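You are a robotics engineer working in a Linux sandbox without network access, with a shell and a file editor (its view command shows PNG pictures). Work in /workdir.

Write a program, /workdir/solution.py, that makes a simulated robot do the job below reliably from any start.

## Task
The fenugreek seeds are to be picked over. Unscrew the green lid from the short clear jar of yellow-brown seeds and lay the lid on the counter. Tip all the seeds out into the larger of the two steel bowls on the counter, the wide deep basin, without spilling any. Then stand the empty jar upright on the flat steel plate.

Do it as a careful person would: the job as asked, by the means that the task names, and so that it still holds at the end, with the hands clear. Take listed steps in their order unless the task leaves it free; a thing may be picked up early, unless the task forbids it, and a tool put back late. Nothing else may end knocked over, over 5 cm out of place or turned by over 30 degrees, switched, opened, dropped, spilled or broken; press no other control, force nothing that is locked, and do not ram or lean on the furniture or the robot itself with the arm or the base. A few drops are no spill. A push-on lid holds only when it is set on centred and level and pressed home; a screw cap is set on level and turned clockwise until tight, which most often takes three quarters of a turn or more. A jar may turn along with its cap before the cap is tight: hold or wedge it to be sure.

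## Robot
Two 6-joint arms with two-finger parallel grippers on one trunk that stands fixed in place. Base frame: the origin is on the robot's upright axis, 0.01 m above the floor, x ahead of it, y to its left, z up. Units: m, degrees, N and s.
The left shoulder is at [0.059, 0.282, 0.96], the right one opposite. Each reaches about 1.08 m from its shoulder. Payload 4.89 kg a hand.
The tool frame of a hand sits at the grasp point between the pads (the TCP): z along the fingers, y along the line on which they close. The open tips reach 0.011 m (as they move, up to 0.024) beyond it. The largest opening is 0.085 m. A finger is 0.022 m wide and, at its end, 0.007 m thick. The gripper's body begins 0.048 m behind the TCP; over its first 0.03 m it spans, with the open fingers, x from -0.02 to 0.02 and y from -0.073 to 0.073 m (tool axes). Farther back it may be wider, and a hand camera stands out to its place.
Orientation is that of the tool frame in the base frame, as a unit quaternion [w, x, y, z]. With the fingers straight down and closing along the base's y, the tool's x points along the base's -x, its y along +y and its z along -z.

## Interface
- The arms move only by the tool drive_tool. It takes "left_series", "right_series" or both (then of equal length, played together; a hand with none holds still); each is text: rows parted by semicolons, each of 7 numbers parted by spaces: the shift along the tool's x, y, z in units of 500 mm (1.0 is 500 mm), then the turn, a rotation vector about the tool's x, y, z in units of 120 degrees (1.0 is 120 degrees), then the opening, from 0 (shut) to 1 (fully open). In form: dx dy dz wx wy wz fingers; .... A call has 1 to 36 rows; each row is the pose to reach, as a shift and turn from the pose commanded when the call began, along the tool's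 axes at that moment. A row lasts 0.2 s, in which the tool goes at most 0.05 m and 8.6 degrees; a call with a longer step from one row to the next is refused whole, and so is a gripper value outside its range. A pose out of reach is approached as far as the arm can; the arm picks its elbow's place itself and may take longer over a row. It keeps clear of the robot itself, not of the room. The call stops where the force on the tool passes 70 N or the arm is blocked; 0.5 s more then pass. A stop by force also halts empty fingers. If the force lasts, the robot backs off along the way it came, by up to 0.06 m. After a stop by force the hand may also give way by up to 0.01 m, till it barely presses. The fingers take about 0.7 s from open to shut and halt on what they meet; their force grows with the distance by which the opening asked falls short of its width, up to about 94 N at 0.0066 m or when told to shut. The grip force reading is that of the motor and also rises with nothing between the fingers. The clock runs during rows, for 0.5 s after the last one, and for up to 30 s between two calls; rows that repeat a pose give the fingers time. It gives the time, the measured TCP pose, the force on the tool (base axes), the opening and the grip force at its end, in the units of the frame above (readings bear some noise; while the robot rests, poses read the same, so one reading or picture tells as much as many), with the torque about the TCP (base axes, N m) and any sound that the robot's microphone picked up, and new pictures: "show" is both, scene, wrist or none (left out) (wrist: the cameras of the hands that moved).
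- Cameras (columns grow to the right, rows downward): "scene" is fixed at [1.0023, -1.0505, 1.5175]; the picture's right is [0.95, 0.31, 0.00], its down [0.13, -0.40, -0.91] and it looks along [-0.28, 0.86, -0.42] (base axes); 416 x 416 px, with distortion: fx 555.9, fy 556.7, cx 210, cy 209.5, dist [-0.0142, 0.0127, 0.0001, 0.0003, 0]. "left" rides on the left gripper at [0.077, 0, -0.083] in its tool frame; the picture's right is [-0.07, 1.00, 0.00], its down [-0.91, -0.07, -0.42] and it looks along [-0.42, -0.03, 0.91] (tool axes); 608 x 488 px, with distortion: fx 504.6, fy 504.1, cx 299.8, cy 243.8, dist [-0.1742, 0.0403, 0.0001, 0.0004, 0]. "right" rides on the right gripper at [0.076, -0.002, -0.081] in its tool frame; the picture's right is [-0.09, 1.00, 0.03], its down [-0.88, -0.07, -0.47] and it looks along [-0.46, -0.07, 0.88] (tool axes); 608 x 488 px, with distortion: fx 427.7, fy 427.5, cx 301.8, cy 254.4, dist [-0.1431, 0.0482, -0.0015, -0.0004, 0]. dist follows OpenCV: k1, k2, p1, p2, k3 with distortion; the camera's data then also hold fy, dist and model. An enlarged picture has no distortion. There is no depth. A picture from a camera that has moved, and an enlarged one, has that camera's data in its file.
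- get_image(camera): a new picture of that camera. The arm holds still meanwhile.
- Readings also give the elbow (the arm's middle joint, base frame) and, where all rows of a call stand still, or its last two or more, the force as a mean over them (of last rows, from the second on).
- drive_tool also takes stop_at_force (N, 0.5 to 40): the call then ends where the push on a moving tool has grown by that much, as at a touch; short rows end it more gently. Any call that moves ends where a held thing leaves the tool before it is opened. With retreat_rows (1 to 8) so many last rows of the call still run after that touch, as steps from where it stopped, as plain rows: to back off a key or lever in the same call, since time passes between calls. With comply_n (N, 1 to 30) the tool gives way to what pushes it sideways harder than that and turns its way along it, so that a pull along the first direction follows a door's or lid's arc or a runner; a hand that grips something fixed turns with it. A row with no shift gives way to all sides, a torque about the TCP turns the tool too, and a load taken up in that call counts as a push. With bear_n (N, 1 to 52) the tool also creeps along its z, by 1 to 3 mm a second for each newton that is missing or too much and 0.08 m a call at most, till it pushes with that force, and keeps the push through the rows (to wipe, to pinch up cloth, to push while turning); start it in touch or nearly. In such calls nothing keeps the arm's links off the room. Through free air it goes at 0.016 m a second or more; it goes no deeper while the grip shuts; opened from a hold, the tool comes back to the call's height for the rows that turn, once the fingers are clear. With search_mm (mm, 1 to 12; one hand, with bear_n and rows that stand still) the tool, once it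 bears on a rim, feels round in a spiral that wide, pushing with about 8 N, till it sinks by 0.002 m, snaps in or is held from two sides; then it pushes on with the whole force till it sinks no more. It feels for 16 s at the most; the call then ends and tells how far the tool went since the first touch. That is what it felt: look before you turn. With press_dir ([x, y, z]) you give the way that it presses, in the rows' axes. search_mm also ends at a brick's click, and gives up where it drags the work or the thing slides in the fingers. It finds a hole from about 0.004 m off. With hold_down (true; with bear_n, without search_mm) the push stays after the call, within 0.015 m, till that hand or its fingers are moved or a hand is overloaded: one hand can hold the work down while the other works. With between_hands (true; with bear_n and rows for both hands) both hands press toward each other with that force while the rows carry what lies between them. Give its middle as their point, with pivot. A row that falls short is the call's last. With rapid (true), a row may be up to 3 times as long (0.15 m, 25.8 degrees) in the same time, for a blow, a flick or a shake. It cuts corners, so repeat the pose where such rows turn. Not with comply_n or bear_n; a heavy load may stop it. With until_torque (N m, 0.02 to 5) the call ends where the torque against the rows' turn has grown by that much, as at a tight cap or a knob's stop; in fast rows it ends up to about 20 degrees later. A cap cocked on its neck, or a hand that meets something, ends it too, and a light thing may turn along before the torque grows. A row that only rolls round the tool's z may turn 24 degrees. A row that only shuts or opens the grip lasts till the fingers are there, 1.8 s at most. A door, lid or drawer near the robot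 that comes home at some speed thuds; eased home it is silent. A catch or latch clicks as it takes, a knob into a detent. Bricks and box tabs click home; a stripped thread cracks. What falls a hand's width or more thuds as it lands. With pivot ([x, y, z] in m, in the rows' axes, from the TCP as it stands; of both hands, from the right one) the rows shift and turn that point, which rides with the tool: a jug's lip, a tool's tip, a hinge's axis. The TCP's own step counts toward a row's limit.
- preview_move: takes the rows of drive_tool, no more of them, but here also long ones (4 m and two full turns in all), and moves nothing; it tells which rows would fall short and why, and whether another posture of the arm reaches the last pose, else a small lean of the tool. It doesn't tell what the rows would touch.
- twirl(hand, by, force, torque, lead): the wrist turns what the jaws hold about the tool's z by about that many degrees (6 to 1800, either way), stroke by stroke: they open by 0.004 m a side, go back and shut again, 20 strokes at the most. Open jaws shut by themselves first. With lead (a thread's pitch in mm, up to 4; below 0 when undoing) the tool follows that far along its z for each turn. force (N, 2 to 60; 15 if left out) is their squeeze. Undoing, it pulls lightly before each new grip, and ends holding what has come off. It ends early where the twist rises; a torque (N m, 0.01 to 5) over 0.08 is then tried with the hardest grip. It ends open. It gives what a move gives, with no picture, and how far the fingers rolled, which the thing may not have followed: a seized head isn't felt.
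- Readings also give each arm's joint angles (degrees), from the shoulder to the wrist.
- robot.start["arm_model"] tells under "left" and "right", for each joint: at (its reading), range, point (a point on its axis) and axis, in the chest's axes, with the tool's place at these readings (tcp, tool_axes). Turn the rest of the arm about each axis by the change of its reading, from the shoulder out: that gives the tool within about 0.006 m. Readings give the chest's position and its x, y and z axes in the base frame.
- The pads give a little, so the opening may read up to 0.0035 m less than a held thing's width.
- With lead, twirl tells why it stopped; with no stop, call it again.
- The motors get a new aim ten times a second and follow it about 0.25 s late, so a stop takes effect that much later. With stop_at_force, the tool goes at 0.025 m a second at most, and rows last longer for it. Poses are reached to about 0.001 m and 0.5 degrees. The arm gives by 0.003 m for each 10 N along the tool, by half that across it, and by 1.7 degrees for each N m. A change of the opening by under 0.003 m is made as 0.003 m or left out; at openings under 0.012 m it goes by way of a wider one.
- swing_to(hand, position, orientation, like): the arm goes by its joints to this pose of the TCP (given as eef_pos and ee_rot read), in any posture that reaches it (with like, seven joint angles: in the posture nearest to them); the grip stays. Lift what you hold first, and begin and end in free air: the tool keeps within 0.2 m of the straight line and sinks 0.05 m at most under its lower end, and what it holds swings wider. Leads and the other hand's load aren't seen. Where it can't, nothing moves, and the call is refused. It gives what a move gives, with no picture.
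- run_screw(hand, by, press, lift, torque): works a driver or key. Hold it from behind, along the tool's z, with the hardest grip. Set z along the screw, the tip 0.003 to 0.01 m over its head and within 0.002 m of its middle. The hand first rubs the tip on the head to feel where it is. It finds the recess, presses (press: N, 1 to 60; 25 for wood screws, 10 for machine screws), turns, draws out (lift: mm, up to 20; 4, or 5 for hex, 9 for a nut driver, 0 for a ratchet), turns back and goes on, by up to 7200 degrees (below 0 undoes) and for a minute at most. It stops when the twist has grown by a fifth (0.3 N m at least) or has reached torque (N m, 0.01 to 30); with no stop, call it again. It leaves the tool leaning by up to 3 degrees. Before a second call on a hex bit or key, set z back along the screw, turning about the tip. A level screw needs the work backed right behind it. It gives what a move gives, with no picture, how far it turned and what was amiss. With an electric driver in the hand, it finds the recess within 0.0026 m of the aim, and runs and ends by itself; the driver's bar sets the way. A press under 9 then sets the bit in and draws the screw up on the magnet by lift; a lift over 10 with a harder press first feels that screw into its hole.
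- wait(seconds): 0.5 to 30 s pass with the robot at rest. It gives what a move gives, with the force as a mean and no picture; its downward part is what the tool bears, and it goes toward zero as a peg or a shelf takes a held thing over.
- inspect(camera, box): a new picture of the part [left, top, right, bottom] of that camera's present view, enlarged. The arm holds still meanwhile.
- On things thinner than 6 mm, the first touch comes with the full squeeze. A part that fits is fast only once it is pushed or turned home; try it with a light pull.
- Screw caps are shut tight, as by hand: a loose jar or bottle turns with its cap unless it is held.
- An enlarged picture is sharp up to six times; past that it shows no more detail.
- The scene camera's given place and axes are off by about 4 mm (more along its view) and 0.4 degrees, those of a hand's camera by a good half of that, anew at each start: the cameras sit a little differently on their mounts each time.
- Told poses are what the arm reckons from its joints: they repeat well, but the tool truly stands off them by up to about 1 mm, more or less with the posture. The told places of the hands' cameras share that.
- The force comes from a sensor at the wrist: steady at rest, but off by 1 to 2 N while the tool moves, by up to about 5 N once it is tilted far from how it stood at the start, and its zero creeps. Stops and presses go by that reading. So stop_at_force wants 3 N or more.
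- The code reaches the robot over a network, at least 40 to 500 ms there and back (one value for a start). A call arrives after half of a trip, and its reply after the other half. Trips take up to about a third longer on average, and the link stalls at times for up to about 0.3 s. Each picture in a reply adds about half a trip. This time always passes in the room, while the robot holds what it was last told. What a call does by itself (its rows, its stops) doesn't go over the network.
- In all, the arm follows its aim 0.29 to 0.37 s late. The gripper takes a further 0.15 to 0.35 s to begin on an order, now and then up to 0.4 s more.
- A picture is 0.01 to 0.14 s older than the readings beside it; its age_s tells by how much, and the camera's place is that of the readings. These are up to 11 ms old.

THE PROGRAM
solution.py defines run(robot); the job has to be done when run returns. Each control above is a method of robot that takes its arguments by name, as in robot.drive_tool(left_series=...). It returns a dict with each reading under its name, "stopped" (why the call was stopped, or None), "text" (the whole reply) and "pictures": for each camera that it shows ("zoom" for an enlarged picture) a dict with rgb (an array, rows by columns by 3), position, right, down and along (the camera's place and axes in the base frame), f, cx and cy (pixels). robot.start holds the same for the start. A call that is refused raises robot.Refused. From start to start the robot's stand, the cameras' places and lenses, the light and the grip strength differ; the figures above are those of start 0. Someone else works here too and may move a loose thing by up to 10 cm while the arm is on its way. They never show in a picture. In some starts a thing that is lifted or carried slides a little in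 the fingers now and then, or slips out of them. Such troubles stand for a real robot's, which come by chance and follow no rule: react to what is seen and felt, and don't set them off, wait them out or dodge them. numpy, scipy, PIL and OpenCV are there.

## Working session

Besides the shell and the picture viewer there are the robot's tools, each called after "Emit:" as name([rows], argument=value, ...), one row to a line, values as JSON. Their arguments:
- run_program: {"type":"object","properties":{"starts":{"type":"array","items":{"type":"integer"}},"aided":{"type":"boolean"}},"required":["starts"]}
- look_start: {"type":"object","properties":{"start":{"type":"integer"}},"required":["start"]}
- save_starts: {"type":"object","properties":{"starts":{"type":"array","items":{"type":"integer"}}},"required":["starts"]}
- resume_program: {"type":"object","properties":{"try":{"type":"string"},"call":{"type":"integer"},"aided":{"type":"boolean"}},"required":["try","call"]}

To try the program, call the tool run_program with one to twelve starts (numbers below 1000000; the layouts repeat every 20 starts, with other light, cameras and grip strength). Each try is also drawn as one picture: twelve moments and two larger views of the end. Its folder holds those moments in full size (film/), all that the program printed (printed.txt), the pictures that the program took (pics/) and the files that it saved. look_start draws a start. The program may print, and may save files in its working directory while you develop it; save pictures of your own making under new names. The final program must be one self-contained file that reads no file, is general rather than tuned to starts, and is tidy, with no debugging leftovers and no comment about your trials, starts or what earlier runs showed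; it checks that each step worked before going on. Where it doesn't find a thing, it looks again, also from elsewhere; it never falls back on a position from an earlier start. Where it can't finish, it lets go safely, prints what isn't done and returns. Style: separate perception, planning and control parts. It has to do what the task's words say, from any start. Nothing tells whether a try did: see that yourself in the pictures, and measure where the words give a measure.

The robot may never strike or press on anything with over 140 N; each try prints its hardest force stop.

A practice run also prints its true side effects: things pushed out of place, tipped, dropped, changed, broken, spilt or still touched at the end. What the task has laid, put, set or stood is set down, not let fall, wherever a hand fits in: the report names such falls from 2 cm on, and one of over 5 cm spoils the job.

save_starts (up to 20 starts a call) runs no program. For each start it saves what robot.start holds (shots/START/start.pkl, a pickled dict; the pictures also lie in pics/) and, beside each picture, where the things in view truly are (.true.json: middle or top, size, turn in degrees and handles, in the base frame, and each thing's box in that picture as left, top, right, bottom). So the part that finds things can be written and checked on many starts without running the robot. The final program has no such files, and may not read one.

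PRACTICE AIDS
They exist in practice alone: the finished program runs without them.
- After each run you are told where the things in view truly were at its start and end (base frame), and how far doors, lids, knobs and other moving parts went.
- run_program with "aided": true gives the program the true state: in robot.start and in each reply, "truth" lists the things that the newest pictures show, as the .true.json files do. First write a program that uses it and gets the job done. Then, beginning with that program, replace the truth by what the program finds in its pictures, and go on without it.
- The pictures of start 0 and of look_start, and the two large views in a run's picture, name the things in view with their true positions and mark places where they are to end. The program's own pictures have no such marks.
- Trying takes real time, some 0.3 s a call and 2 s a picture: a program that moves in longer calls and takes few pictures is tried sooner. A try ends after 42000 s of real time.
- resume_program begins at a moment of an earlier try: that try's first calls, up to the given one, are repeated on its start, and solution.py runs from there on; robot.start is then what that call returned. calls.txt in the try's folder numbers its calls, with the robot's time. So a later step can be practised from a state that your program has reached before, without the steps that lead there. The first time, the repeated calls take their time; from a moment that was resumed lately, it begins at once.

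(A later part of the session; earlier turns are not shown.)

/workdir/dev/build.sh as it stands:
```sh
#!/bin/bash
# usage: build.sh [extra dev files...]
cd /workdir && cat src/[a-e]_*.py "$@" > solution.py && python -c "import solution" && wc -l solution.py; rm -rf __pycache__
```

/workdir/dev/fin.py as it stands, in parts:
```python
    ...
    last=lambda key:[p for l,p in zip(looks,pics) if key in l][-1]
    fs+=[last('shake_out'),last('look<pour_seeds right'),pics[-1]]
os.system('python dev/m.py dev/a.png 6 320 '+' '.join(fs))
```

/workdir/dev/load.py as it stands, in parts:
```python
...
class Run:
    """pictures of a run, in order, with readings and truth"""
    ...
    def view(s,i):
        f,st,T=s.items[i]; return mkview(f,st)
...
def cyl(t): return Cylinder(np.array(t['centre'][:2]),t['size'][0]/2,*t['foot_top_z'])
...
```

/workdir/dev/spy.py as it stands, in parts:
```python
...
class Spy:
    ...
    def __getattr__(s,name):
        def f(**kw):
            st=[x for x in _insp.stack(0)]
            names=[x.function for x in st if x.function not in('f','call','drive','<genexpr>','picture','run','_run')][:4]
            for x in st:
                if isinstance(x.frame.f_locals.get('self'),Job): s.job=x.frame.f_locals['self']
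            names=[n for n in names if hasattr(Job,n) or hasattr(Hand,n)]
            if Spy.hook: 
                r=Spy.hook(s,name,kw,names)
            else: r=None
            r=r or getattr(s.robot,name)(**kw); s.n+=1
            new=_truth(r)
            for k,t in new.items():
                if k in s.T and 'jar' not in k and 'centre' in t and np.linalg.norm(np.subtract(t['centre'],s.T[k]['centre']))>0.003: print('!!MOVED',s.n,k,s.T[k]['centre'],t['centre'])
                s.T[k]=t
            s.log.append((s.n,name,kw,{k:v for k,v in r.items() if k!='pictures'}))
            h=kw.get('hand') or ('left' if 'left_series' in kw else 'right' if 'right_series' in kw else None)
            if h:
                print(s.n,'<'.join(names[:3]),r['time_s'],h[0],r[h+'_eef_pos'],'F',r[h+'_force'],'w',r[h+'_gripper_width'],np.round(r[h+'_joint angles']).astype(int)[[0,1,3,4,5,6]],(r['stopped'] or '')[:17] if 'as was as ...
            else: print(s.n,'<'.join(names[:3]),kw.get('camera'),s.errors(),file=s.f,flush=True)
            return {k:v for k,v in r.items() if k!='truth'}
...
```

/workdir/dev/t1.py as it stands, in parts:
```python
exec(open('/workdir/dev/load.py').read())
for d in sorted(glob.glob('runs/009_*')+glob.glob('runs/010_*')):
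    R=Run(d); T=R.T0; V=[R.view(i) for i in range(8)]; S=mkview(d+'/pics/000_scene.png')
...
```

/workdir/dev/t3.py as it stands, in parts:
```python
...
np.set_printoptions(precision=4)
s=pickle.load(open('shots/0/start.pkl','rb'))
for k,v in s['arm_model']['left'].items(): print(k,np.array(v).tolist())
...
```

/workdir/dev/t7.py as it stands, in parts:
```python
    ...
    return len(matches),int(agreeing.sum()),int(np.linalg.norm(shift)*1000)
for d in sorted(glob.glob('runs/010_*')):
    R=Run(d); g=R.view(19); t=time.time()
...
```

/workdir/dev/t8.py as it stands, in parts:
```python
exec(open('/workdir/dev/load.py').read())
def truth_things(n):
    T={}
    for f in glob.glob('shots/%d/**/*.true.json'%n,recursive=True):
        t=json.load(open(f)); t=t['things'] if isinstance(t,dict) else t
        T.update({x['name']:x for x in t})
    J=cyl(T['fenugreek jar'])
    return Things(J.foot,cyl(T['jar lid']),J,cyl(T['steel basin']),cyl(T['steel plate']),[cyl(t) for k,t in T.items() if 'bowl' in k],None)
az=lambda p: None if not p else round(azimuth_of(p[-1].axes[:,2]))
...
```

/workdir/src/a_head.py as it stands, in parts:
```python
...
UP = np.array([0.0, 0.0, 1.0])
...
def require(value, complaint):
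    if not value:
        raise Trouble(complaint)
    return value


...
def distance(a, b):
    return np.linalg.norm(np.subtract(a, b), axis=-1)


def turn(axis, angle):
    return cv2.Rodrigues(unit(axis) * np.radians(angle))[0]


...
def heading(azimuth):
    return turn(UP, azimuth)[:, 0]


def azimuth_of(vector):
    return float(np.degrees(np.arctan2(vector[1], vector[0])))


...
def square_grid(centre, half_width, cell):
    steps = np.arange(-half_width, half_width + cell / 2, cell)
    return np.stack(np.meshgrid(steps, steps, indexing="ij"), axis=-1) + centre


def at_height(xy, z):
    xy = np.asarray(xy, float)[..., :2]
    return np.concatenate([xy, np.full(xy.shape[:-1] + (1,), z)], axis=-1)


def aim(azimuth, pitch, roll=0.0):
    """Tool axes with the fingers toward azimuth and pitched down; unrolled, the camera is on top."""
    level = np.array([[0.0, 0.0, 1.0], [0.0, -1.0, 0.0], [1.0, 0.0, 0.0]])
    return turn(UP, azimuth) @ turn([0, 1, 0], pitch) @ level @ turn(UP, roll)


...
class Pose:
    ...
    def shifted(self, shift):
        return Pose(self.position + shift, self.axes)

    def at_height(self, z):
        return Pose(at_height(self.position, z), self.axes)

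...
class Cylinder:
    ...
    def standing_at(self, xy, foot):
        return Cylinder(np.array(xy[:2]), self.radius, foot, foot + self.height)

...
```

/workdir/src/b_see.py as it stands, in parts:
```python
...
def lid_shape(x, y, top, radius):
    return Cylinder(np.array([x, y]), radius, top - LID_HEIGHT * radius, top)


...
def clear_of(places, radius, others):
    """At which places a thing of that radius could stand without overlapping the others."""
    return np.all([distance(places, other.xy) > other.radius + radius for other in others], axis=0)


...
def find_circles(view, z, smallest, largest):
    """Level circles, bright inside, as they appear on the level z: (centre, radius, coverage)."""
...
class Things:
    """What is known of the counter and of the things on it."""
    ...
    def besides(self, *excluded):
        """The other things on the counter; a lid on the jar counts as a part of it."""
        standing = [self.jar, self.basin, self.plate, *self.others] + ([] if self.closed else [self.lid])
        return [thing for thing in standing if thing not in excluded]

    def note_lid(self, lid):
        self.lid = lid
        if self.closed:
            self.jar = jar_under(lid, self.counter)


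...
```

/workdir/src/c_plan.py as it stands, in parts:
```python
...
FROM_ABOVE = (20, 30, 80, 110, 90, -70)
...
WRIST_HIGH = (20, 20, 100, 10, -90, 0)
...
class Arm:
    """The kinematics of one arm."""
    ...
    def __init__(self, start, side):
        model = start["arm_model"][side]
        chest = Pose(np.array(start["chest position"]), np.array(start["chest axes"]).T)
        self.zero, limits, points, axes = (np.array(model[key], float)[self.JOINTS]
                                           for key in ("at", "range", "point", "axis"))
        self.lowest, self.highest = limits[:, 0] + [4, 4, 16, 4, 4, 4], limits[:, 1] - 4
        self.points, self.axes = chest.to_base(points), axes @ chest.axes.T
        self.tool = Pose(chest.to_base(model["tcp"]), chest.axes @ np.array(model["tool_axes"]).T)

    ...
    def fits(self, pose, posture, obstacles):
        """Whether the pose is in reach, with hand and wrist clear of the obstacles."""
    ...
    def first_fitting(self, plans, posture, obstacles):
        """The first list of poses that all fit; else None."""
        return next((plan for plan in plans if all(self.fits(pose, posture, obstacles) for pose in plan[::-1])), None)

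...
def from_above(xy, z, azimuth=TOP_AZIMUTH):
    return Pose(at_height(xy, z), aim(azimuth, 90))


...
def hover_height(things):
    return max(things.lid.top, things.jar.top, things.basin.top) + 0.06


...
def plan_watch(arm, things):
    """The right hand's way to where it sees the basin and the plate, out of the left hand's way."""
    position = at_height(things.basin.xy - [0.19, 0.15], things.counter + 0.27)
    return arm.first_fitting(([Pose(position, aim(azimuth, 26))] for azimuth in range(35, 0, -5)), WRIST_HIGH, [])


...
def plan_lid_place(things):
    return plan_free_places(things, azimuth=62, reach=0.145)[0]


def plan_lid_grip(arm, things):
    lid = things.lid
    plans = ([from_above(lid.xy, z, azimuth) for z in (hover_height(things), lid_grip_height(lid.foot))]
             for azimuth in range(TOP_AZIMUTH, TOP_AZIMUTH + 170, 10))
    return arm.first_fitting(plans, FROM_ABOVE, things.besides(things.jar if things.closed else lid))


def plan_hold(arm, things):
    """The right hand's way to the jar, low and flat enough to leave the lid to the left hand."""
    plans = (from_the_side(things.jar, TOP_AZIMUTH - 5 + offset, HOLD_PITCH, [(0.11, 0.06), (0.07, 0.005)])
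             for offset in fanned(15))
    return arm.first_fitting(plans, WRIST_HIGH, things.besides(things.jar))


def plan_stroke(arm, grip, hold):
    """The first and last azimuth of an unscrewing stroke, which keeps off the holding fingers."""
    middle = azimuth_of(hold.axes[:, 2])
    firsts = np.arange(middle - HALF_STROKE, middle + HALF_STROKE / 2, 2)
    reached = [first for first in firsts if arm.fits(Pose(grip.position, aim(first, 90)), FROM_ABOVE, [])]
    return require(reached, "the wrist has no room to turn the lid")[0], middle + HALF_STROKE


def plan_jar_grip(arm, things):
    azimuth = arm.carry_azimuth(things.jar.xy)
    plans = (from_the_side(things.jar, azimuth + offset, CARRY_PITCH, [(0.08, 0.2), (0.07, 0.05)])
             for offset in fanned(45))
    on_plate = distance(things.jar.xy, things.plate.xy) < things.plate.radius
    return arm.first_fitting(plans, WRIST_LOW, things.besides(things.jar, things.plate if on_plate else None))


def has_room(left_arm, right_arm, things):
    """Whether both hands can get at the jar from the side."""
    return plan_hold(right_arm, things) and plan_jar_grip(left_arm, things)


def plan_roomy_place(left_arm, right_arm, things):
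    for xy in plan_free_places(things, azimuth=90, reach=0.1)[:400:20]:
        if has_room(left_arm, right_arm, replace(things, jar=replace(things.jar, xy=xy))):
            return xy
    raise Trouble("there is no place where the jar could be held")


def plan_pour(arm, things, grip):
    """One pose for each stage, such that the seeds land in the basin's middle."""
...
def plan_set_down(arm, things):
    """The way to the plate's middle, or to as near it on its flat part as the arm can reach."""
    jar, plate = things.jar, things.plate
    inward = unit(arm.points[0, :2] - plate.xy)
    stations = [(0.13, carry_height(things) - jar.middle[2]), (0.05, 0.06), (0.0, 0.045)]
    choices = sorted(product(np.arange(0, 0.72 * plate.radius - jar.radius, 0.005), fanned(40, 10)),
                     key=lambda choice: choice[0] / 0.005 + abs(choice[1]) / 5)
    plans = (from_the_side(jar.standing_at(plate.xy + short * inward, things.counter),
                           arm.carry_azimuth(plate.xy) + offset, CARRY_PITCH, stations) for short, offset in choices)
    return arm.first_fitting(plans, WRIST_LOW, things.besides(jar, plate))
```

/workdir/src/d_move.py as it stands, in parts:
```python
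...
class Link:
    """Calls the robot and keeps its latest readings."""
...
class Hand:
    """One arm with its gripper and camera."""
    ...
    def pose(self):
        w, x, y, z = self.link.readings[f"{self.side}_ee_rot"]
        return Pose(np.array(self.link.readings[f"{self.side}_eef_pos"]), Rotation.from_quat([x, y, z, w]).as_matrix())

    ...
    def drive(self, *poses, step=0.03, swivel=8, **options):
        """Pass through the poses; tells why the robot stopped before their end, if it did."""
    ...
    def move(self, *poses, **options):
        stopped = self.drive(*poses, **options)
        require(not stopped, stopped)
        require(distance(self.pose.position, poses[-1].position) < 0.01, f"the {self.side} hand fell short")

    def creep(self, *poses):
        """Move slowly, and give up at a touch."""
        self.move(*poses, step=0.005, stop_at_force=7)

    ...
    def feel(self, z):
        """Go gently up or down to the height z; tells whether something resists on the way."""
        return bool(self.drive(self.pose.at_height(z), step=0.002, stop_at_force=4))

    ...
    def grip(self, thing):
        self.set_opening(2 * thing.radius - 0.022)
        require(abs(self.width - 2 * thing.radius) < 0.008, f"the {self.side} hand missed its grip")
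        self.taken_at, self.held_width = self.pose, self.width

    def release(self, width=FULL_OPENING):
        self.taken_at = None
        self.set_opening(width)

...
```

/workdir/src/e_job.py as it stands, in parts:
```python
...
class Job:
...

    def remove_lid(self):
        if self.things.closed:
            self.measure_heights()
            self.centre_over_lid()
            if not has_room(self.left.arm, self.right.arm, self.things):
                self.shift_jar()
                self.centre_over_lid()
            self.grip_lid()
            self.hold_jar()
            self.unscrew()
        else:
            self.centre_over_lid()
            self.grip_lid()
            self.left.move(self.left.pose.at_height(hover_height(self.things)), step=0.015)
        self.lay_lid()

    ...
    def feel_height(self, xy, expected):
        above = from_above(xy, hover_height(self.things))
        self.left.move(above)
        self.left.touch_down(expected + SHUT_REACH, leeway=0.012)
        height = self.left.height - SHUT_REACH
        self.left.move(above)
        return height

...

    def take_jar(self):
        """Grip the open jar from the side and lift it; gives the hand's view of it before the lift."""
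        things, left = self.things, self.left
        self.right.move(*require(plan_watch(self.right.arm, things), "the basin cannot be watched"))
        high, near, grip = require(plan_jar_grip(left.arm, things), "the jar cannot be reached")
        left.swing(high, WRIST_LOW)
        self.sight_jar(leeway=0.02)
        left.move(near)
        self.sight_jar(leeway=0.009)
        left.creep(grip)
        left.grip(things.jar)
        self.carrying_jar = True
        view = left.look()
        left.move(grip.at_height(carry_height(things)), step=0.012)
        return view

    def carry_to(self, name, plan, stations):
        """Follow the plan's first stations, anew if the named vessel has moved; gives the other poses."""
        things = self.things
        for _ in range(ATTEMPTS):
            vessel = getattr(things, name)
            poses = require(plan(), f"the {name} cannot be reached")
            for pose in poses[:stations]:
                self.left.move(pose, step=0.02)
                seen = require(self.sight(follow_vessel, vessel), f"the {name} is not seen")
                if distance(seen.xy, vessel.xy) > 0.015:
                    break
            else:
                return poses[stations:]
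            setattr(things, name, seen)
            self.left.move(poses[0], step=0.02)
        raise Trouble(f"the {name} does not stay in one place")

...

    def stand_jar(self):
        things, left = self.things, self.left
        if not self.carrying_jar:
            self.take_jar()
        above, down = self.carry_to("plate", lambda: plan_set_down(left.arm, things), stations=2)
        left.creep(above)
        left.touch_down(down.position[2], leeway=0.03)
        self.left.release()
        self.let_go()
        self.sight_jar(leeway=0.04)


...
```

View /workdir/dev/a.png

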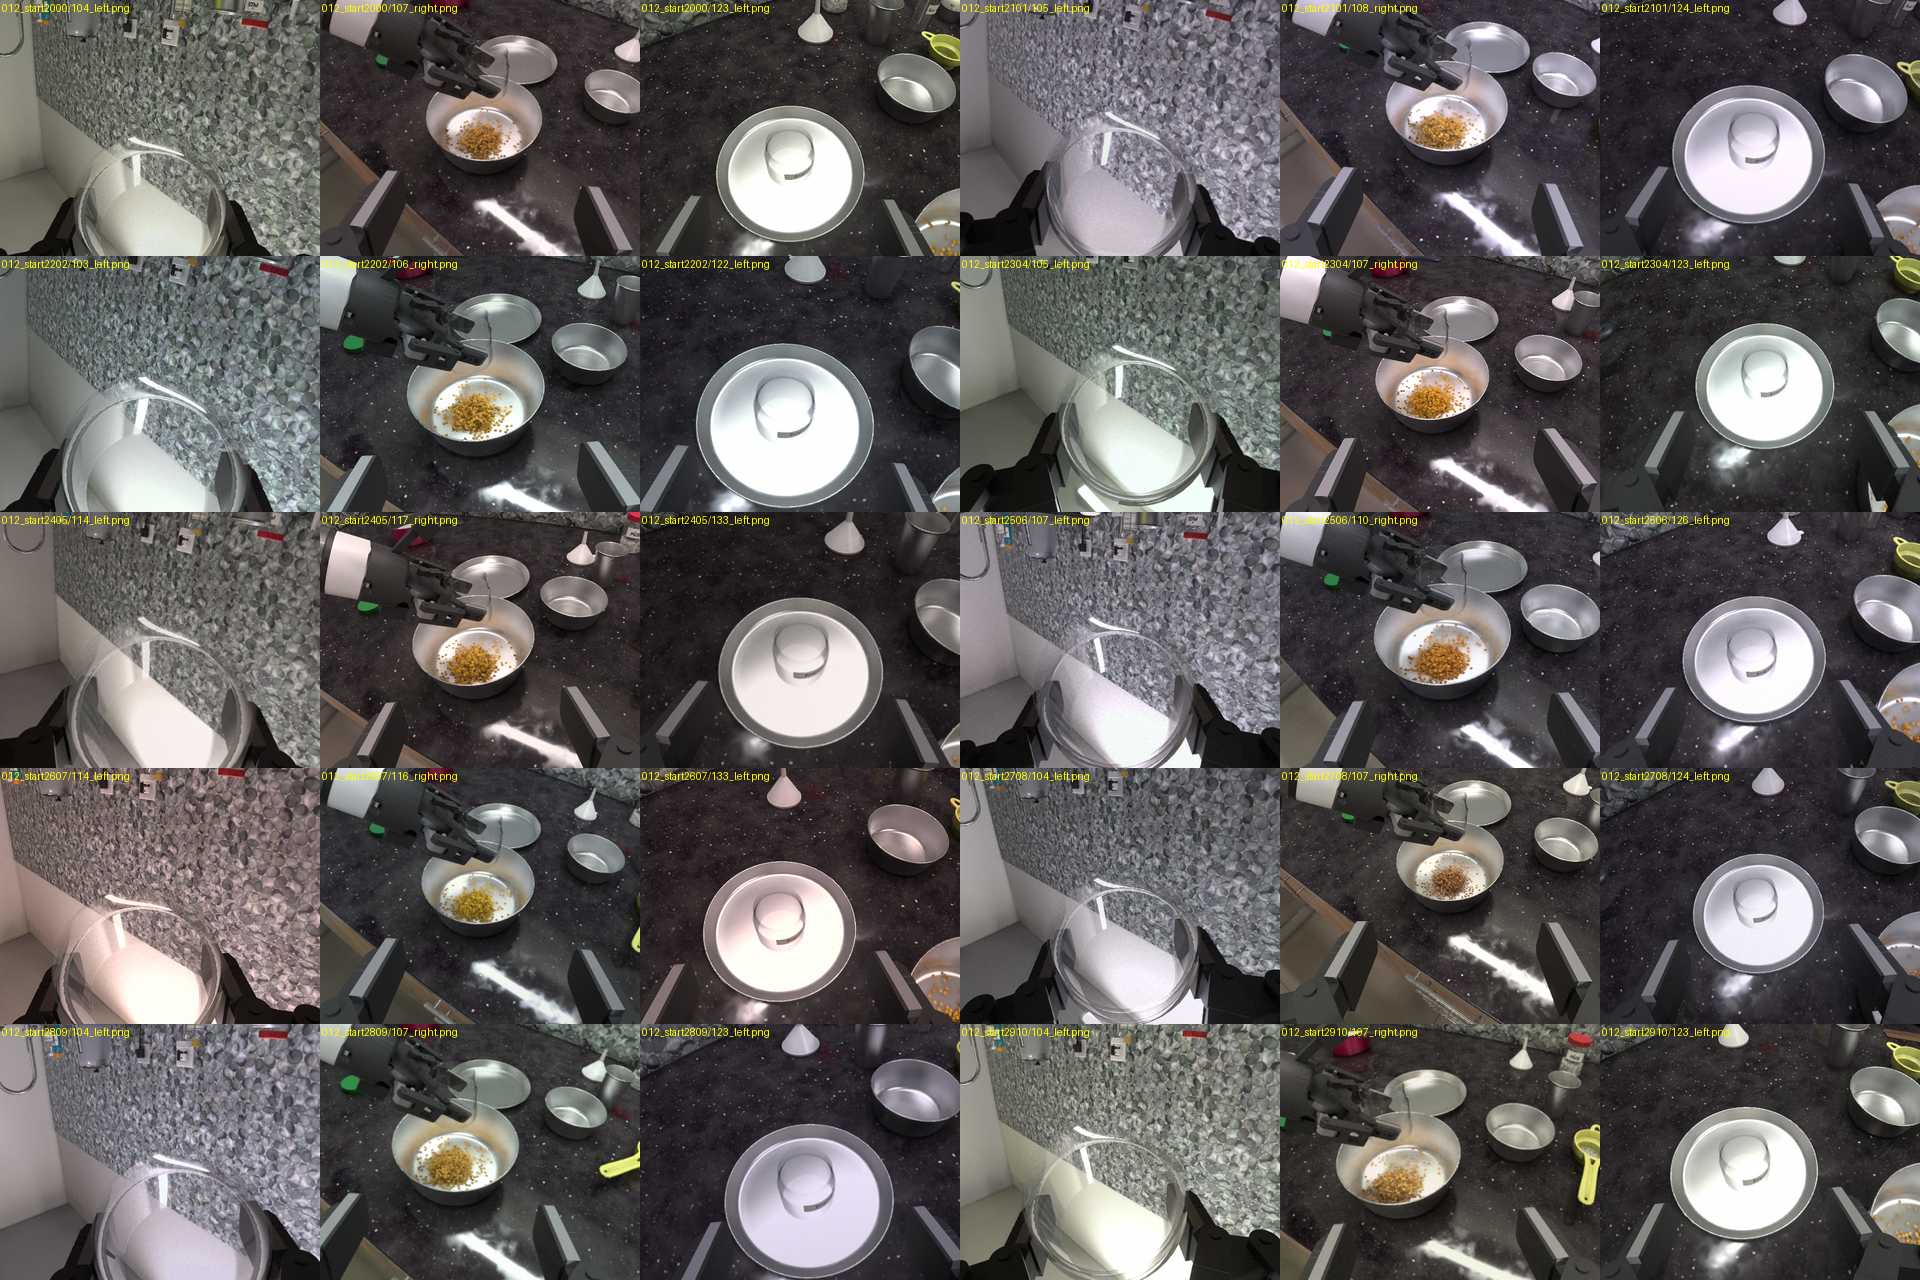

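```bash
cd /workdir && cat > dev/t9.py <<'EOF'
exec(open('/workdir/dev/load.py').read())
import collections
rng=np.random.default_rng(0); C=collections.Counter(); ex=collections.defaultdict(list)
s=pickle.load(open('shots/0/start.pkl','rb')); A=Arm(s,'left'); B=Arm(s,'right')
for d in sorted(glob.glob('runs/009_*')+glob.glob('runs/010_*')):
    R=Run(d); T=R.T0; J=cyl(T['fenugreek jar'])
    base=Things(J.foot,cyl(T['jar lid']),J,cyl(T['steel basin']),cyl(T['steel plate']),[cyl(t) for k,t in T.items() if 'bowl' in k],square_grid(J.xy,0.32,0.005).reshape(-1,2))
    for name in ('jar','basin','plate'):
      for r in (0.05,0.1):
        for a in range(0,360,45):
            th=replace(base); o=getattr(th,name); xy=o.xy+r*heading(a)[:2]
            if not clear_of(xy,o.radius+0.003,th.besides(o)): continue
            if name=='jar': th.note_lid(replace(th.lid,xy=xy))
            else: setattr(th,name,replace(o,xy=xy))
            res='ok'
            try:
                require(all(A.fits(from_above(th.lid.xy,hover_height(th),z),FROM_ABOVE,[]) for z in (30,204)),'hover')
                require(A.fits(from_above(plan_lid_place(th),hover_height(th)),FROM_ABOVE,[]),'spot')
                require(plan_lid_grip(A,th),'lidgrip')
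                if not has_room(A,B,th):
                    res='shift'; th.note_lid(replace(th.lid,xy=plan_roomy_place(A,B,th)))
                g=require(plan_lid_grip(A,th),'lidgrip2'); h=plan_hold(B,th)
                require(abs(azimuth_of(g[-1].axes[:,0])-azimuth_of(h[-1].axes[:,2]))<41,'crossed')
                f,l=plan_stroke(A,g[-1],h[-1]); require(l-f>40,'short stroke')
                th.note_lid(th.lid.standing_at(plan_lid_place(th),th.counter))
                require(A.fits(from_above(th.lid.xy,th.jar.top+0.035,l),FROM_ABOVE,[]),'spot2')
                require(plan_watch(B,th),'watch')
                j=require(plan_jar_grip(A,th),'jargrip'); require(plan_pour(A,th,j[-1]),'pour'); require(plan_set_down(A,th),'setdown')
            except Trouble as e: res=str(e)
            C[name,r,res]+=1; ex[name,r,res].append((d[14:],a))
for k in sorted(C): print(k,C[k],sorted(collections.Counter(a for _,a in ex[k]).items()) if k[2]!='ok' else '', sorted(set(x for x,_ in ex[k])) if k[2] not in('ok','shift') else '')
EOF
time python dev/t9.py
```

```text
('basin', 0.05, 'ok') 97  
('basin', 0.05, 'shift') 14 [(90, 7), (135, 7)] 
('basin', 0.1, 'ok') 44  
('basin', 0.1, 'shift') 14 [(135, 14)] 
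('basin', 0.1, 'watch') 2 [(180, 1), (225, 1)] ['910']
('jar', 0.05, 'ok') 98  
('jar', 0.05, 'shift') 14 [(270, 7), (315, 7)] 
('jar', 0.1, 'hover') 3 [(0, 1), (315, 2)] ['26', '910']
('jar', 0.1, 'ok') 83  
('jar', 0.1, 'shift') 12 [(315, 12)] 
('plate', 0.05, 'ok') 100  
('plate', 0.05, 'setdown') 5 [(0, 2), (270, 1), (315, 2)] ['26', '910']
('plate', 0.1, 'ok') 57  
('plate', 0.1, 'setdown') 10 [(0, 4), (45, 1), (270, 1), (315, 4)] ['26', '403', '605', '910']
real	1m39.922s
user	1m39.886s
sys	0m0.074s
```

```bash
cd /workdir && cat > dev/t10.py <<'EOF'
exec(open('/workdir/dev/load.py').read())
np.set_printoptions(precision=3)
rows=[]
for n in range(20):
    T={}
    for f in glob.glob('shots/%d/**/*.true.json'%n,recursive=True):
        t=json.load(open(f)); t=t['things'] if isinstance(t,dict) else t
        T.update({x['name']:x for x in t})
    J=np.array(T['fenugreek jar']['centre'][:2]); P=np.array(T['steel plate']['centre'][:2])
    s=distance(J,P)/0.2936; yaw=azimuth_of(P-J)+24.56+1
    stand=turn(UP,-yaw)[:2,:2]@J
    rows.append([n,s,yaw,*stand,distance(P,[0.06,0.42]),distance(J,[0.06,0.42]),T['fenugreek jar']['foot_top_z'][0]])
rows=np.array(rows); print(rows[np.argsort(rows[:,5])])
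EOF
python dev/t10.py
```

```text
[[11.     1.101  7.349  0.619  0.129  0.901  0.578  0.916]
 [ 7.     1.027  4.782  0.66   0.114  0.941  0.639  0.863]
 [ 2.     1.082  5.3    0.634  0.089  0.942  0.626  0.912]
 [15.     0.997  5.577  0.694  0.101  0.963  0.67   0.842]
 [ 0.     1.     1.003  0.652  0.088  0.965  0.672  0.828]
 [12.     1.121  7.51   0.673  0.093  0.97   0.642  0.942]
 [18.     1.11   3.008  0.637  0.081  0.974  0.649  0.929]
 [16.     0.982  4.423  0.723  0.134  0.979  0.691  0.818]
 [19.     1.125  3.501  0.649  0.084  0.984  0.654  0.942]
 [13.     0.995  5.761  0.72   0.092  0.988  0.696  0.832]
 [ 4.     1.01  -0.659  0.675  0.107  0.991  0.695  0.847]
 [ 9.     1.09   2.761  0.649  0.055  0.993  0.675  0.917]
 [17.     0.987  4.75   0.702  0.052  0.996  0.707  0.82 ]
 [14.     1.084 -3.984  0.629  0.1    0.998  0.68   0.915]
 [ 8.     0.984  3.169  0.708  0.078  0.999  0.711  0.814]
 [ 1.     1.019 -2.118  0.68   0.103  1.01   0.711  0.85 ]
 [ 5.     1.135  5.548  0.709  0.096  1.019  0.686  0.951]
 [ 3.     0.974 -5.129  0.723  0.1    1.058  0.772  0.809]
 [10.     1.094 -5.557  0.673  0.053  1.072  0.752  0.917]
 [ 6.     1.134 -4.548  0.698  0.086  1.085  0.752  0.95 ]]
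```

```bash
cd /workdir && python - <<'EOF'
import numpy as np
r=np.random.default_rng(0); N=200000
s=r.uniform(.965,1.14,N); y=np.radians(r.uniform(-8,8,N)); a=r.uniform(.615,.73,N); b=r.uniform(.048,.138,N)
px=a+.265*s; py=b-.1267*s
P=np.c_[px*np.cos(y)-py*np.sin(y),px*np.sin(y)+py*np.cos(y)]
d=np.linalg.norm(P-[.06,.42],axis=1)
for k,lim in ((.72,1.065),(.72,1.075),(.78,1.075),(.8,1.08)): print(k,lim,np.mean(d-(k*.099-.0315)*s>lim))
print(d.max())
EOF
```

```text
0.72 1.065 0.00878
0.72 1.075 0.003135
0.78 1.075 0.00135
0.8 1.08 0.000445
1.1494263061412615
```

```bash
cd /workdir && python - <<'EOF'
exec(open('/workdir/dev/load.py').read())
for d in sorted(glob.glob('runs/010_*'))[:6]:
    R=Run(d); P=cyl(R.T0['steel plate'])
    print(d,[(round(r/P.radius,2),round(c,2),round(1000*distance(x,P.xy))) for x,r,c in find_circles(R.view(37),P.foot+0.004,0.05,0.13) if distance(x,P.xy)<0.03])
s=open('src/c_plan.py').read()
s=s.replace('''    position = at_height(things.basin.xy - [0.19, 0.15], things.counter + 0.27)
    return arm.first_fitting(([Pose(position, aim(azimuth, 26))] for azimuth in range(35, 0, -5)), WRIST_HIGH, [])
''','''    plans = ([Pose(at_height(things.basin.xy - [0.19, 0.15], things.counter + height), aim(azimuth, pitch))]
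             for height, pitch in ((0.27, 26), (0.2, 14)) for azimuth in range(35, 10, -5))
    return arm.first_fitting(plans, WRIST_HIGH, [])
''')
s=s.replace("limits[:, 0] + [4, 4, 16, 4, 4, 4], limits[:, 1] - 4","limits[:, 0] + 4, limits[:, 1] - 4")
s=s.replace("0.72 * plate.radius","0.78 * plate.radius")
open('src/c_plan.py','w').write(s)
EOF
cat > dev/faults.py <<'EOF'

def _layout(spy):
    xy=np.array(spy.T['fenugreek jar']['centre'][:2])
    return min(SCEN,key=lambda k:distance(k,xy))
def premove(spy,d):
    link=Link(spy); h=Hand(link,'left'); home=h.pose
    t=spy.T['fenugreek jar']; s=t['size'][0]/0.063; z=t['foot_top_z'][0]+0.0715*s
    lid=lid_shape(*t['centre'][:2],z,0.0305*s); az=130
    h.move(from_above(lid.xy,z+0.06,az)); h.creep(from_above(lid.xy,z+0.004,az)); h.grip(lid)
    h.drive(h.pose.shifted(0.01*UP),h.pose.shifted(np.r_[d,0.01]),step=0.008); h.feel(z-0.01); h.release(); h.drive(h.pose.shifted(0.06*UP)); h.drive(home)
    spy.start={**spy.start,**link.readings}
def drop(where,up,count=1):
    """open the fingers once, at the first left move whose callers include all of `where`, after rising by up"""
    state={'n':count}
    def hook(s,name,kw,names):
        if state['n'] and 'left_series' in kw and names[:len(where)]==where and s.job.left.taken_at:
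            state['n']-=1; R=s.job.left.pose.axes; g=s.job.left.asked_opening/0.085; v=np.array(up); n=int(np.linalg.norm(v)/0.01)+1
            s.robot.drive_tool(left_series=';'.join('%f %f %f 0 0 0 %f'%(*(R.T@v*k/n/0.5),g) for k in range(1,n+1)))
            s.robot.drive_tool(left_series='0 0 0 0 0 0 1')
            s.robot.drive_tool(left_series=';'.join('%f %f %f 0 0 0 1'%tuple(R.T@UP*0.015*k/0.5) for k in range(1,5)))
            r=s.robot.drive_tool(left_series='0 0 0 0 0 0 %f'%g); print('(dropped)'); return {**r,'stopped':'left the tool'}
    return hook
def chain(*hooks):
    def hook(*a):
        for h in hooks:
            r=h(*a)
            if r: return r
    Spy.hook=staticmethod(hook)
def mislead(method,name,d):
    old=getattr(Job,method); state={'n':1}
    def new(self,*a,**k):
        if state['n']:
            state['n']=0; o=getattr(self.things,name); o=replace(o,xy=o.xy+d); print('(misled %s)'%name)
            self.things.note_lid(o) if name=='lid' else setattr(self.things,name,o)
        return old(self,*a,**k)
    setattr(Job,method,new)
SCEN={
 (0.65,0.099):lambda s:premove(s,[0.07,-0.07]),
 (0.623,0.147):lambda s:premove(s,[-0.095,0.0]),
 (0.683,0.078):lambda s:premove(s,[0.0,-0.07]),
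 (0.676,0.099):lambda s:(mislead('remove_lid','lid',[0.05,0.07]),mislead('pour_seeds','jar',[0.04,0.06]),mislead('stand_jar','plate',[-0.04,0.08])),
 (0.696,0.164):lambda s:(mislead('carry_to','basin',[0.05,-0.08]),mislead('grip_lid','lid',[0.01,0.025])),
 (0.703,0.03):lambda s:None,
 (0.648,0.169):lambda s:chain(drop(['move','lay_lid'],[0,0,-0.005]),drop(['move','take_jar'],[0,0,0.02])),
 (0.703,0.117):lambda s:chain(drop(['move','lay_lid'],[0.035,0.07,0]),drop(['move','creep','touch_down','stand_jar'],[0,0,-0.02])),
 (0.646,0.086):lambda s:chain(drop(['move','lay_lid'],[0.015,0.028,0])),
 (0.675,-0.012):lambda s:chain(drop(['move','creep','stand_jar'],[-0.12,0.13,-0.03])),
}
def prepare(spy): SCEN[_layout(spy)](spy)
EOF
dev/build.sh dev/spy.py dev/faults.py
```

```text
runs/010_start100 [(np.float64(0.87), 1.0, 3), (np.float64(1.06), 1.0, 7), (np.float64(1.0), 0.67, 11)]
runs/010_start1013 [(np.float64(0.89), 1.0, 7), (np.float64(1.08), 0.98, 14), (np.float64(1.03), 0.65, 19)]
runs/010_start1116 [(np.float64(0.88), 1.0, 4), (np.float64(1.07), 0.98, 11)]
runs/010_start1219 [(np.float64(0.88), 1.0, 2), (np.float64(1.07), 0.98, 9), (np.float64(0.96), 0.65, 12)]
runs/010_start201 [(np.float64(0.88), 1.0, 1), (np.float64(1.06), 0.98, 9)]
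runs/010_start302 [(np.float64(0.89), 1.0, 3), (np.float64(1.09), 1.0, 9), (np.float64(0.97), 0.67, 13)]
1300 solution.py
```

Emit:
run_program(starts=[0,1,2,4,5,6,7,8,9,10], aided=true)

```text
start 0: the program ran to its end; ended at 241 s after 122 calls; force stops 0; side effects: none; picture: runs/013_start0/film.png
truly, at the start (base frame, m): fenugreek jar middle [0.65, 0.099, 0.862], turned -89.0 degrees; steel basin middle [0.68, -0.11, 0.865], turned -89.0 degrees; steel plate middle [0.917, -0.023, 0.837], turned -89.0 degrees; jar lid middle [0.65, 0.099, 0.891], turned -89.0 degrees
truly, at the end (base frame, m): fenugreek jar middle [0.916, -0.019, 0.866], turned -94.0 degrees; steel basin middle [0.68, -0.11, 0.865], turned -89.0 degrees; steel plate middle [0.917, -0.023, 0.837], turned -89.0 degrees; jar lid middle [0.795, 0.276, 0.835], turned -177.0 degrees; steel bowl middle [0.92, -0.263, 0.853], turned -59.0 degrees; saucepan middle [1.076, 0.287, 0.868], turned -89.0 degrees; top drawer unit drawer middle [0.721, -0.219, 0.708], slid to 0.0 (shut 0.0, open 0.452)
truly, parts that move: top drawer unit drawer slides from 0 (shut) to 452 (open) mm: 0 at the start, 0 to 0 on the way, 0 at the end; second drawer unit drawer slides from 0 (shut) to 452 (open) mm: 0 at the start, 0 to 0 on the way, 0 at the end; kitchen scale tare button slides from 0 (shut) to 2 (open) mm: -0 at the start, -0 to -0 on the way, -0 at the end
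Done: unscrewing the lid and laying it on the counter.
Done: tipping the seeds into the basin.
Done: standing the jar on the plate.

start 1: the program ran to its end; ended at 248 s after 123 calls; force stops 0; side effects: none; picture: runs/013_start1/film.png
truly, at the start (base frame, m): fenugreek jar middle [0.683, 0.078, 0.885], turned -93.0 degrees; steel basin middle [0.701, -0.136, 0.888], turned -93.0 degrees; steel plate middle [0.948, -0.061, 0.86], turned -93.0 degrees; jar lid middle [0.683, 0.078, 0.915], turned -93.0 degrees
truly, at the end (base frame, m): fenugreek jar middle [0.953, -0.059, 0.889], turned -98.0 degrees; steel basin middle [0.701, -0.136, 0.888], turned -93.0 degrees; steel plate middle [0.948, -0.061, 0.86], turned -93.0 degrees; steel bowl middle [0.934, -0.254, 0.876], turned -101.0 degrees; jar lid middle [0.758, 0.252, 0.858], turned -173.0 degrees; top drawer unit drawer middle [0.736, -0.25, 0.729], slid to 0.0 (shut 0.0, open 0.46); saucepan middle [1.128, 0.244, 0.891], turned -93.0 degrees; strainer middle [0.864, -0.42, 0.87], turned -143.0 degrees
truly, parts that move: top drawer unit drawer slides from 0 (shut) to 460 (open) mm: 0 at the start, 0 to 0 on the way, 0 at the end; second drawer unit drawer slides from 0 (shut) to 460 (open) mm: 0 at the start, 0 to 0 on the way, 0 at the end; kitchen scale tare button slides from 0 (shut) to 2 (open) mm: -0 at the start, -0 to -0 on the way, -0 at the end
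Done: unscrewing the lid and laying it on the counter.
Done: tipping the seeds into the basin.
Done: standing the jar on the plate.

start 2: the program ran to its end; ended at 216 s after 108 calls; force stops 0; side effects: none; picture: runs/013_start2/film.png
truly, at the start (base frame, m): fenugreek jar middle [0.623, 0.147, 0.949], turned -85.0 degrees; steel basin middle [0.672, -0.076, 0.953], turned -85.0 degrees; steel plate middle [0.921, 0.037, 0.922], turned -85.0 degrees; jar lid middle [0.623, 0.147, 0.981], turned -85.0 degrees
truly, at the end (base frame, m): fenugreek jar middle [0.912, 0.039, 0.954], turned -86.0 degrees; steel basin middle [0.672, -0.076, 0.953], turned -85.0 degrees; steel plate middle [0.921, 0.037, 0.922], turned -85.0 degrees; jar lid middle [0.595, 0.275, 0.921], turned -166.0 degrees; steel bowl middle [0.878, -0.195, 0.939], turned -35.0 degrees; top drawer unit drawer middle [0.724, -0.191, 0.783], slid to 0.0 (shut 0.0, open 0.489); saucepan middle [1.069, 0.383, 0.956], turned -85.0 degrees; steel tumbler middle [1.088, -0.227, 0.961], turned -101.0 degrees
truly, parts that move: top drawer unit drawer slides from 0 (shut) to 489 (open) mm: 0 at the start, 0 to 0 on the way, 0 at the end; right pot cupboard door turns from 0 (shut) to 94 (open) degrees: 0 at the start, 0 to 0 on the way, 0 at the end; second drawer unit drawer slides from 0 (shut) to 489 (open) mm: 0 at the start, 0 to 0 on the way, 0 at the end
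Done: unscrewing the lid and laying it on the counter.
Done: tipping the seeds into the basin.
Done: standing the jar on the plate.

start 4: the program ran to its end; ended at 212 s after 122 calls; force stops 0; side effects: none; picture: runs/013_start4/film.png
truly, at the start (base frame, m): fenugreek jar middle [0.676, 0.099, 0.881], turned -91.0 degrees; steel basin middle [0.7, -0.113, 0.884], turned -91.0 degrees; steel plate middle [0.942, -0.032, 0.856], turned -91.0 degrees; jar lid middle [0.676, 0.099, 0.911], turned -91.0 degrees
truly, at the end (base frame, m): fenugreek jar middle [0.935, -0.024, 0.885], turned -91.0 degrees; steel basin middle [0.7, -0.113, 0.884], turned -91.0 degrees; steel plate middle [0.942, -0.032, 0.856], turned -91.0 degrees; jar lid middle [0.748, 0.227, 0.854], turned -164.0 degrees; steel bowl middle [0.873, -0.271, 0.872], turned -56.0 degrees; top drawer unit drawer middle [0.738, -0.224, 0.727], slid to 0.0 (shut 0.0, open 0.455); saucepan middle [1.112, 0.275, 0.887], turned -91.0 degrees; steel tumbler middle [1.066, -0.303, 0.892], turned -84.0 degrees
truly, parts that move: kitchen scale tare button slides from 0 (shut) to 2 (open) mm: -0 at the start, -0 to -0 on the way, -0 at the end; top drawer unit drawer slides from 0 (shut) to 455 (open) mm: 0 at the start, 0 to 0 on the way, 0 at the end; second drawer unit drawer slides from 0 (shut) to 455 (open) mm: 0 at the start, 0 to 0 on the way, 0 at the end; right pot cupboard door turns from 0 (shut) to 94 (open) degrees: 0 at the start, 0 to 0 on the way, 0 at the end
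(misled lid)
Trouble: the lid is not where it was.
Done: unscrewing the lid and laying it on the counter.
(misled jar)
Trouble: the jar is not where it was.
Done: tipping the seeds into the basin.
(misled plate)
Done: standing the jar on the plate.

start 5: the program ran to its end; ended at 293 s after 139 calls; force stops 0; side effects: none; picture: runs/013_start5/film.png
truly, at the start (base frame, m): fenugreek jar middle [0.696, 0.164, 0.99], turned -85.0 degrees; steel basin middle [0.748, -0.07, 0.993], turned -85.0 degrees; steel plate middle [1.009, 0.05, 0.961], turned -85.0 degrees
truly, at the end (base frame, m): fenugreek jar middle [1.003, 0.047, 0.994], turned -89.0 degrees; steel basin middle [0.748, -0.07, 0.993], turned -85.0 degrees; steel plate middle [1.009, 0.05, 0.961], turned -85.0 degrees; jar lid middle [0.762, 0.295, 0.959], turned -112.0 degrees; steel bowl middle [0.971, -0.193, 0.979], turned -74.0 degrees; steel tumbler middle [1.135, -0.235, 1.002], turned -46.0 degrees
truly, parts that move: top drawer unit drawer slides from 0 (shut) to 513 (open) mm: 0 at the start, 0 to 0 on the way, 0 at the end
(misled lid)
Trouble: stopped in row 14 (left hand): the force on the tool changed by as much as was asked; the commanded pose now lies on the row's line, as far along as the tool got.
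Done: unscrewing the lid and laying it on the counter.
(misled basin)
Done: tipping the seeds into the basin.
Done: standing the jar on the plate.

start 6: the program ran to its end; ended at 207 s after 98 calls; force stops 0; side effects: none; picture: runs/013_start6/film.png
truly, at the start (base frame, m): fenugreek jar middle [0.703, 0.03, 0.989], turned -95.0 degrees; steel basin middle [0.714, -0.21, 0.993], turned -95.0 degrees; steel plate middle [0.991, -0.137, 0.961], turned -95.0 degrees; jar lid middle [0.703, 0.03, 1.023], turned -95.0 degrees
truly, at the end (base frame, m): fenugreek jar middle [0.977, -0.124, 0.994], turned -95.0 degrees; steel basin middle [0.714, -0.21, 0.993], turned -95.0 degrees; steel plate middle [0.991, -0.137, 0.961], turned -95.0 degrees; jar lid middle [0.771, 0.161, 0.959], turned -152.0 degrees; steel bowl middle [0.884, -0.358, 0.979], turned -112.0 degrees
truly, parts that move: top drawer unit drawer slides from 0 (shut) to 512 (open) mm: 0 at the start, 0 to 0 on the way, 0 at the end; kitchen scale tare button slides from 0 (shut) to 2 (open) mm: -0 at the start, -0 to -0 on the way, -0 at the end
Done: unscrewing the lid and laying it on the counter.
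Done: tipping the seeds into the basin.
Done: standing the jar on the plate.

start 7: the program ran to its end; ended at 397 s after 204 calls; force stops 0; side effects: none; picture: runs/013_start7/film.png
truly, at the start (base frame, m): fenugreek jar middle [0.648, 0.169, 0.898], turned -86.0 degrees; steel basin middle [0.693, -0.043, 0.902], turned -86.0 degrees; steel plate middle [0.93, 0.062, 0.873], turned -86.0 degrees; jar lid middle [0.648, 0.169, 0.929], turned -86.0 degrees
truly, at the end (base frame, m): fenugreek jar middle [0.931, 0.062, 0.902], turned -84.0 degrees; steel basin middle [0.693, -0.043, 0.902], turned -86.0 degrees; steel plate middle [0.93, 0.062, 0.873], turned -86.0 degrees; jar lid middle [0.715, 0.293, 0.871], turned -49.0 degrees; steel bowl middle [0.944, -0.184, 0.889], turned -67.0 degrees; top drawer unit drawer middle [0.742, -0.152, 0.741], slid to 0.0 (shut 0.0, open 0.463); saucepan middle [1.073, 0.389, 0.904], turned -86.0 degrees; funnel middle [1.18, -0.091, 0.907], turned -33.0 degrees
truly, parts that move: top drawer unit drawer slides from 0 (shut) to 463 (open) mm: 0 at the start, 0 to 0 on the way, 0 at the end; kitchen scale tare button slides from 0 (shut) to 2 (open) mm: -0 at the start, -0 to -0 on the way, -0 at the end; second drawer unit drawer slides from 0 (shut) to 463 (open) mm: 0 at the start, 0 to 0 on the way, 0 at the end
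(dropped)
Trouble: the left hand has lost what it held.
Done: unscrewing the lid and laying it on the counter.
(dropped)
Trouble: the left hand has lost what it held.
Done: tipping the seeds into the basin.
Done: standing the jar on the plate.

start 8: the program ran to its end; ended at 344 s after 171 calls; force stops 0; side effects: fenugreek jar/cap was dropped, not set down; picture: runs/013_start8/film.png
truly, at the start (base frame, m): fenugreek jar middle [0.703, 0.117, 0.848], turned -88.0 degrees; steel basin middle [0.74, -0.087, 0.851], turned -88.0 degrees; steel plate middle [0.97, 0.007, 0.823], turned -88.0 degrees
truly, at the end (base frame, m): fenugreek jar middle [0.973, 0.001, 0.852], turned -87.0 degrees; steel basin middle [0.74, -0.087, 0.851], turned -88.0 degrees; steel plate middle [0.97, 0.007, 0.823], turned -88.0 degrees; jar lid middle [0.773, 0.247, 0.822], turned -107.0 degrees; steel bowl middle [0.931, -0.241, 0.839], turned -115.0 degrees; top drawer unit drawer middle [0.783, -0.193, 0.697], slid to 0.0 (shut 0.0, open 0.444); steel tumbler middle [1.057, -0.273, 0.859], turned -31.0 degrees; saucepan middle [1.115, 0.316, 0.854], turned -88.0 degrees
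truly, parts that move: top drawer unit drawer slides from 0 (shut) to 444 (open) mm: 0 at the start, 0 to 0 on the way, 0 at the end; kitchen scale tare button slides from 0 (shut) to 2 (open) mm: -0 at the start, -0 to -0 on the way, -0 at the end; right pot cupboard door turns from 0 (shut) to 94 (open) degrees: 0 at the start, 0 to 0 on the way, 0 at the end; second drawer unit drawer slides from 0 (shut) to 444 (open) mm: 0 at the start, 0 to 0 on the way, 0 at the end
(dropped)
Trouble: the left hand has lost what it held.
Trouble: the left hand has lost what it held.
Done: unscrewing the lid and laying it on the counter.
Done: tipping the seeds into the basin.
(dropped)
Trouble: the left hand has lost what it held.
Done: standing the jar on the plate.

start 9: the program ran to its end; ended at 273 s after 181 calls; force stops 0; side effects: none; picture: runs/013_start9/film.png
truly, at the start (base frame, m): fenugreek jar middle [0.646, 0.086, 0.954], turned -88.0 degrees; steel basin middle [0.685, -0.14, 0.958], turned -88.0 degrees; steel plate middle [0.941, -0.038, 0.927], turned -88.0 degrees; jar lid middle [0.646, 0.086, 0.986], turned -88.0 degrees
truly, at the end (base frame, m): 
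truly, parts that move: top drawer unit drawer slides from 0 (shut) to 492 (open) mm: 0 at the start, 0 to 0 on the way, 0 at the end; kitchen scale tare button slides from 0 (shut) to 2 (open) mm: -0 at the start, -0 to -0 on the way, -0 at the end
(dropped)
Trouble: the left hand has lost what it held.
Trouble: the left hand fell short.
Trouble: the left hand fell short.
Trouble: the left hand fell short.
Trouble: the left hand fell short.
Trouble: the left hand fell short.
Trouble: the left hand fell short.
Not done: unscrewing the lid and laying it on the counter.
Not done: tipping the seeds into the basin.
Not done: standing the jar on the plate.

start 10: the program ran to its end; ended at 263 s after 123 calls; force stops 0; side effects: none; picture: runs/013_start10/film.png
truly, at the start (base frame, m): fenugreek jar middle [0.675, -0.012, 0.955], turned -96.0 degrees; steel basin middle [0.681, -0.243, 0.958], turned -96.0 degrees; steel plate middle [0.95, -0.178, 0.927], turned -96.0 degrees; jar lid middle [0.675, -0.012, 0.987], turned -96.0 degrees
truly, at the end (base frame, m): fenugreek jar middle [0.954, -0.184, 0.959], turned -102.0 degrees; steel basin middle [0.681, -0.243, 0.958], turned -96.0 degrees; steel plate middle [0.95, -0.178, 0.927], turned -96.0 degrees; jar lid middle [0.741, 0.117, 0.926], turned -137.0 degrees; steel bowl middle [0.85, -0.432, 0.945], turned -48.0 degrees; top drawer unit drawer middle [0.711, -0.366, 0.787], slid to 0.0 (shut 0.0, open 0.494)
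truly, parts that move: top drawer unit drawer slides from 0 (shut) to 494 (open) mm: 0 at the start, 0 to 0 on the way, 0 at the end; kitchen scale tare button slides from 0 (shut) to 2 (open) mm: -0 at the start, -0 to -0 on the way, -0 at the end; second drawer unit drawer slides from 0 (shut) to 494 (open) mm: 0 at the start, 0 to 0 on the way, 0 at the end
Done: unscrewing the lid and laying it on the counter.
Done: tipping the seeds into the basin.
(dropped)
Trouble: the left hand has lost what it held.
Done: standing the jar on the plate.
```

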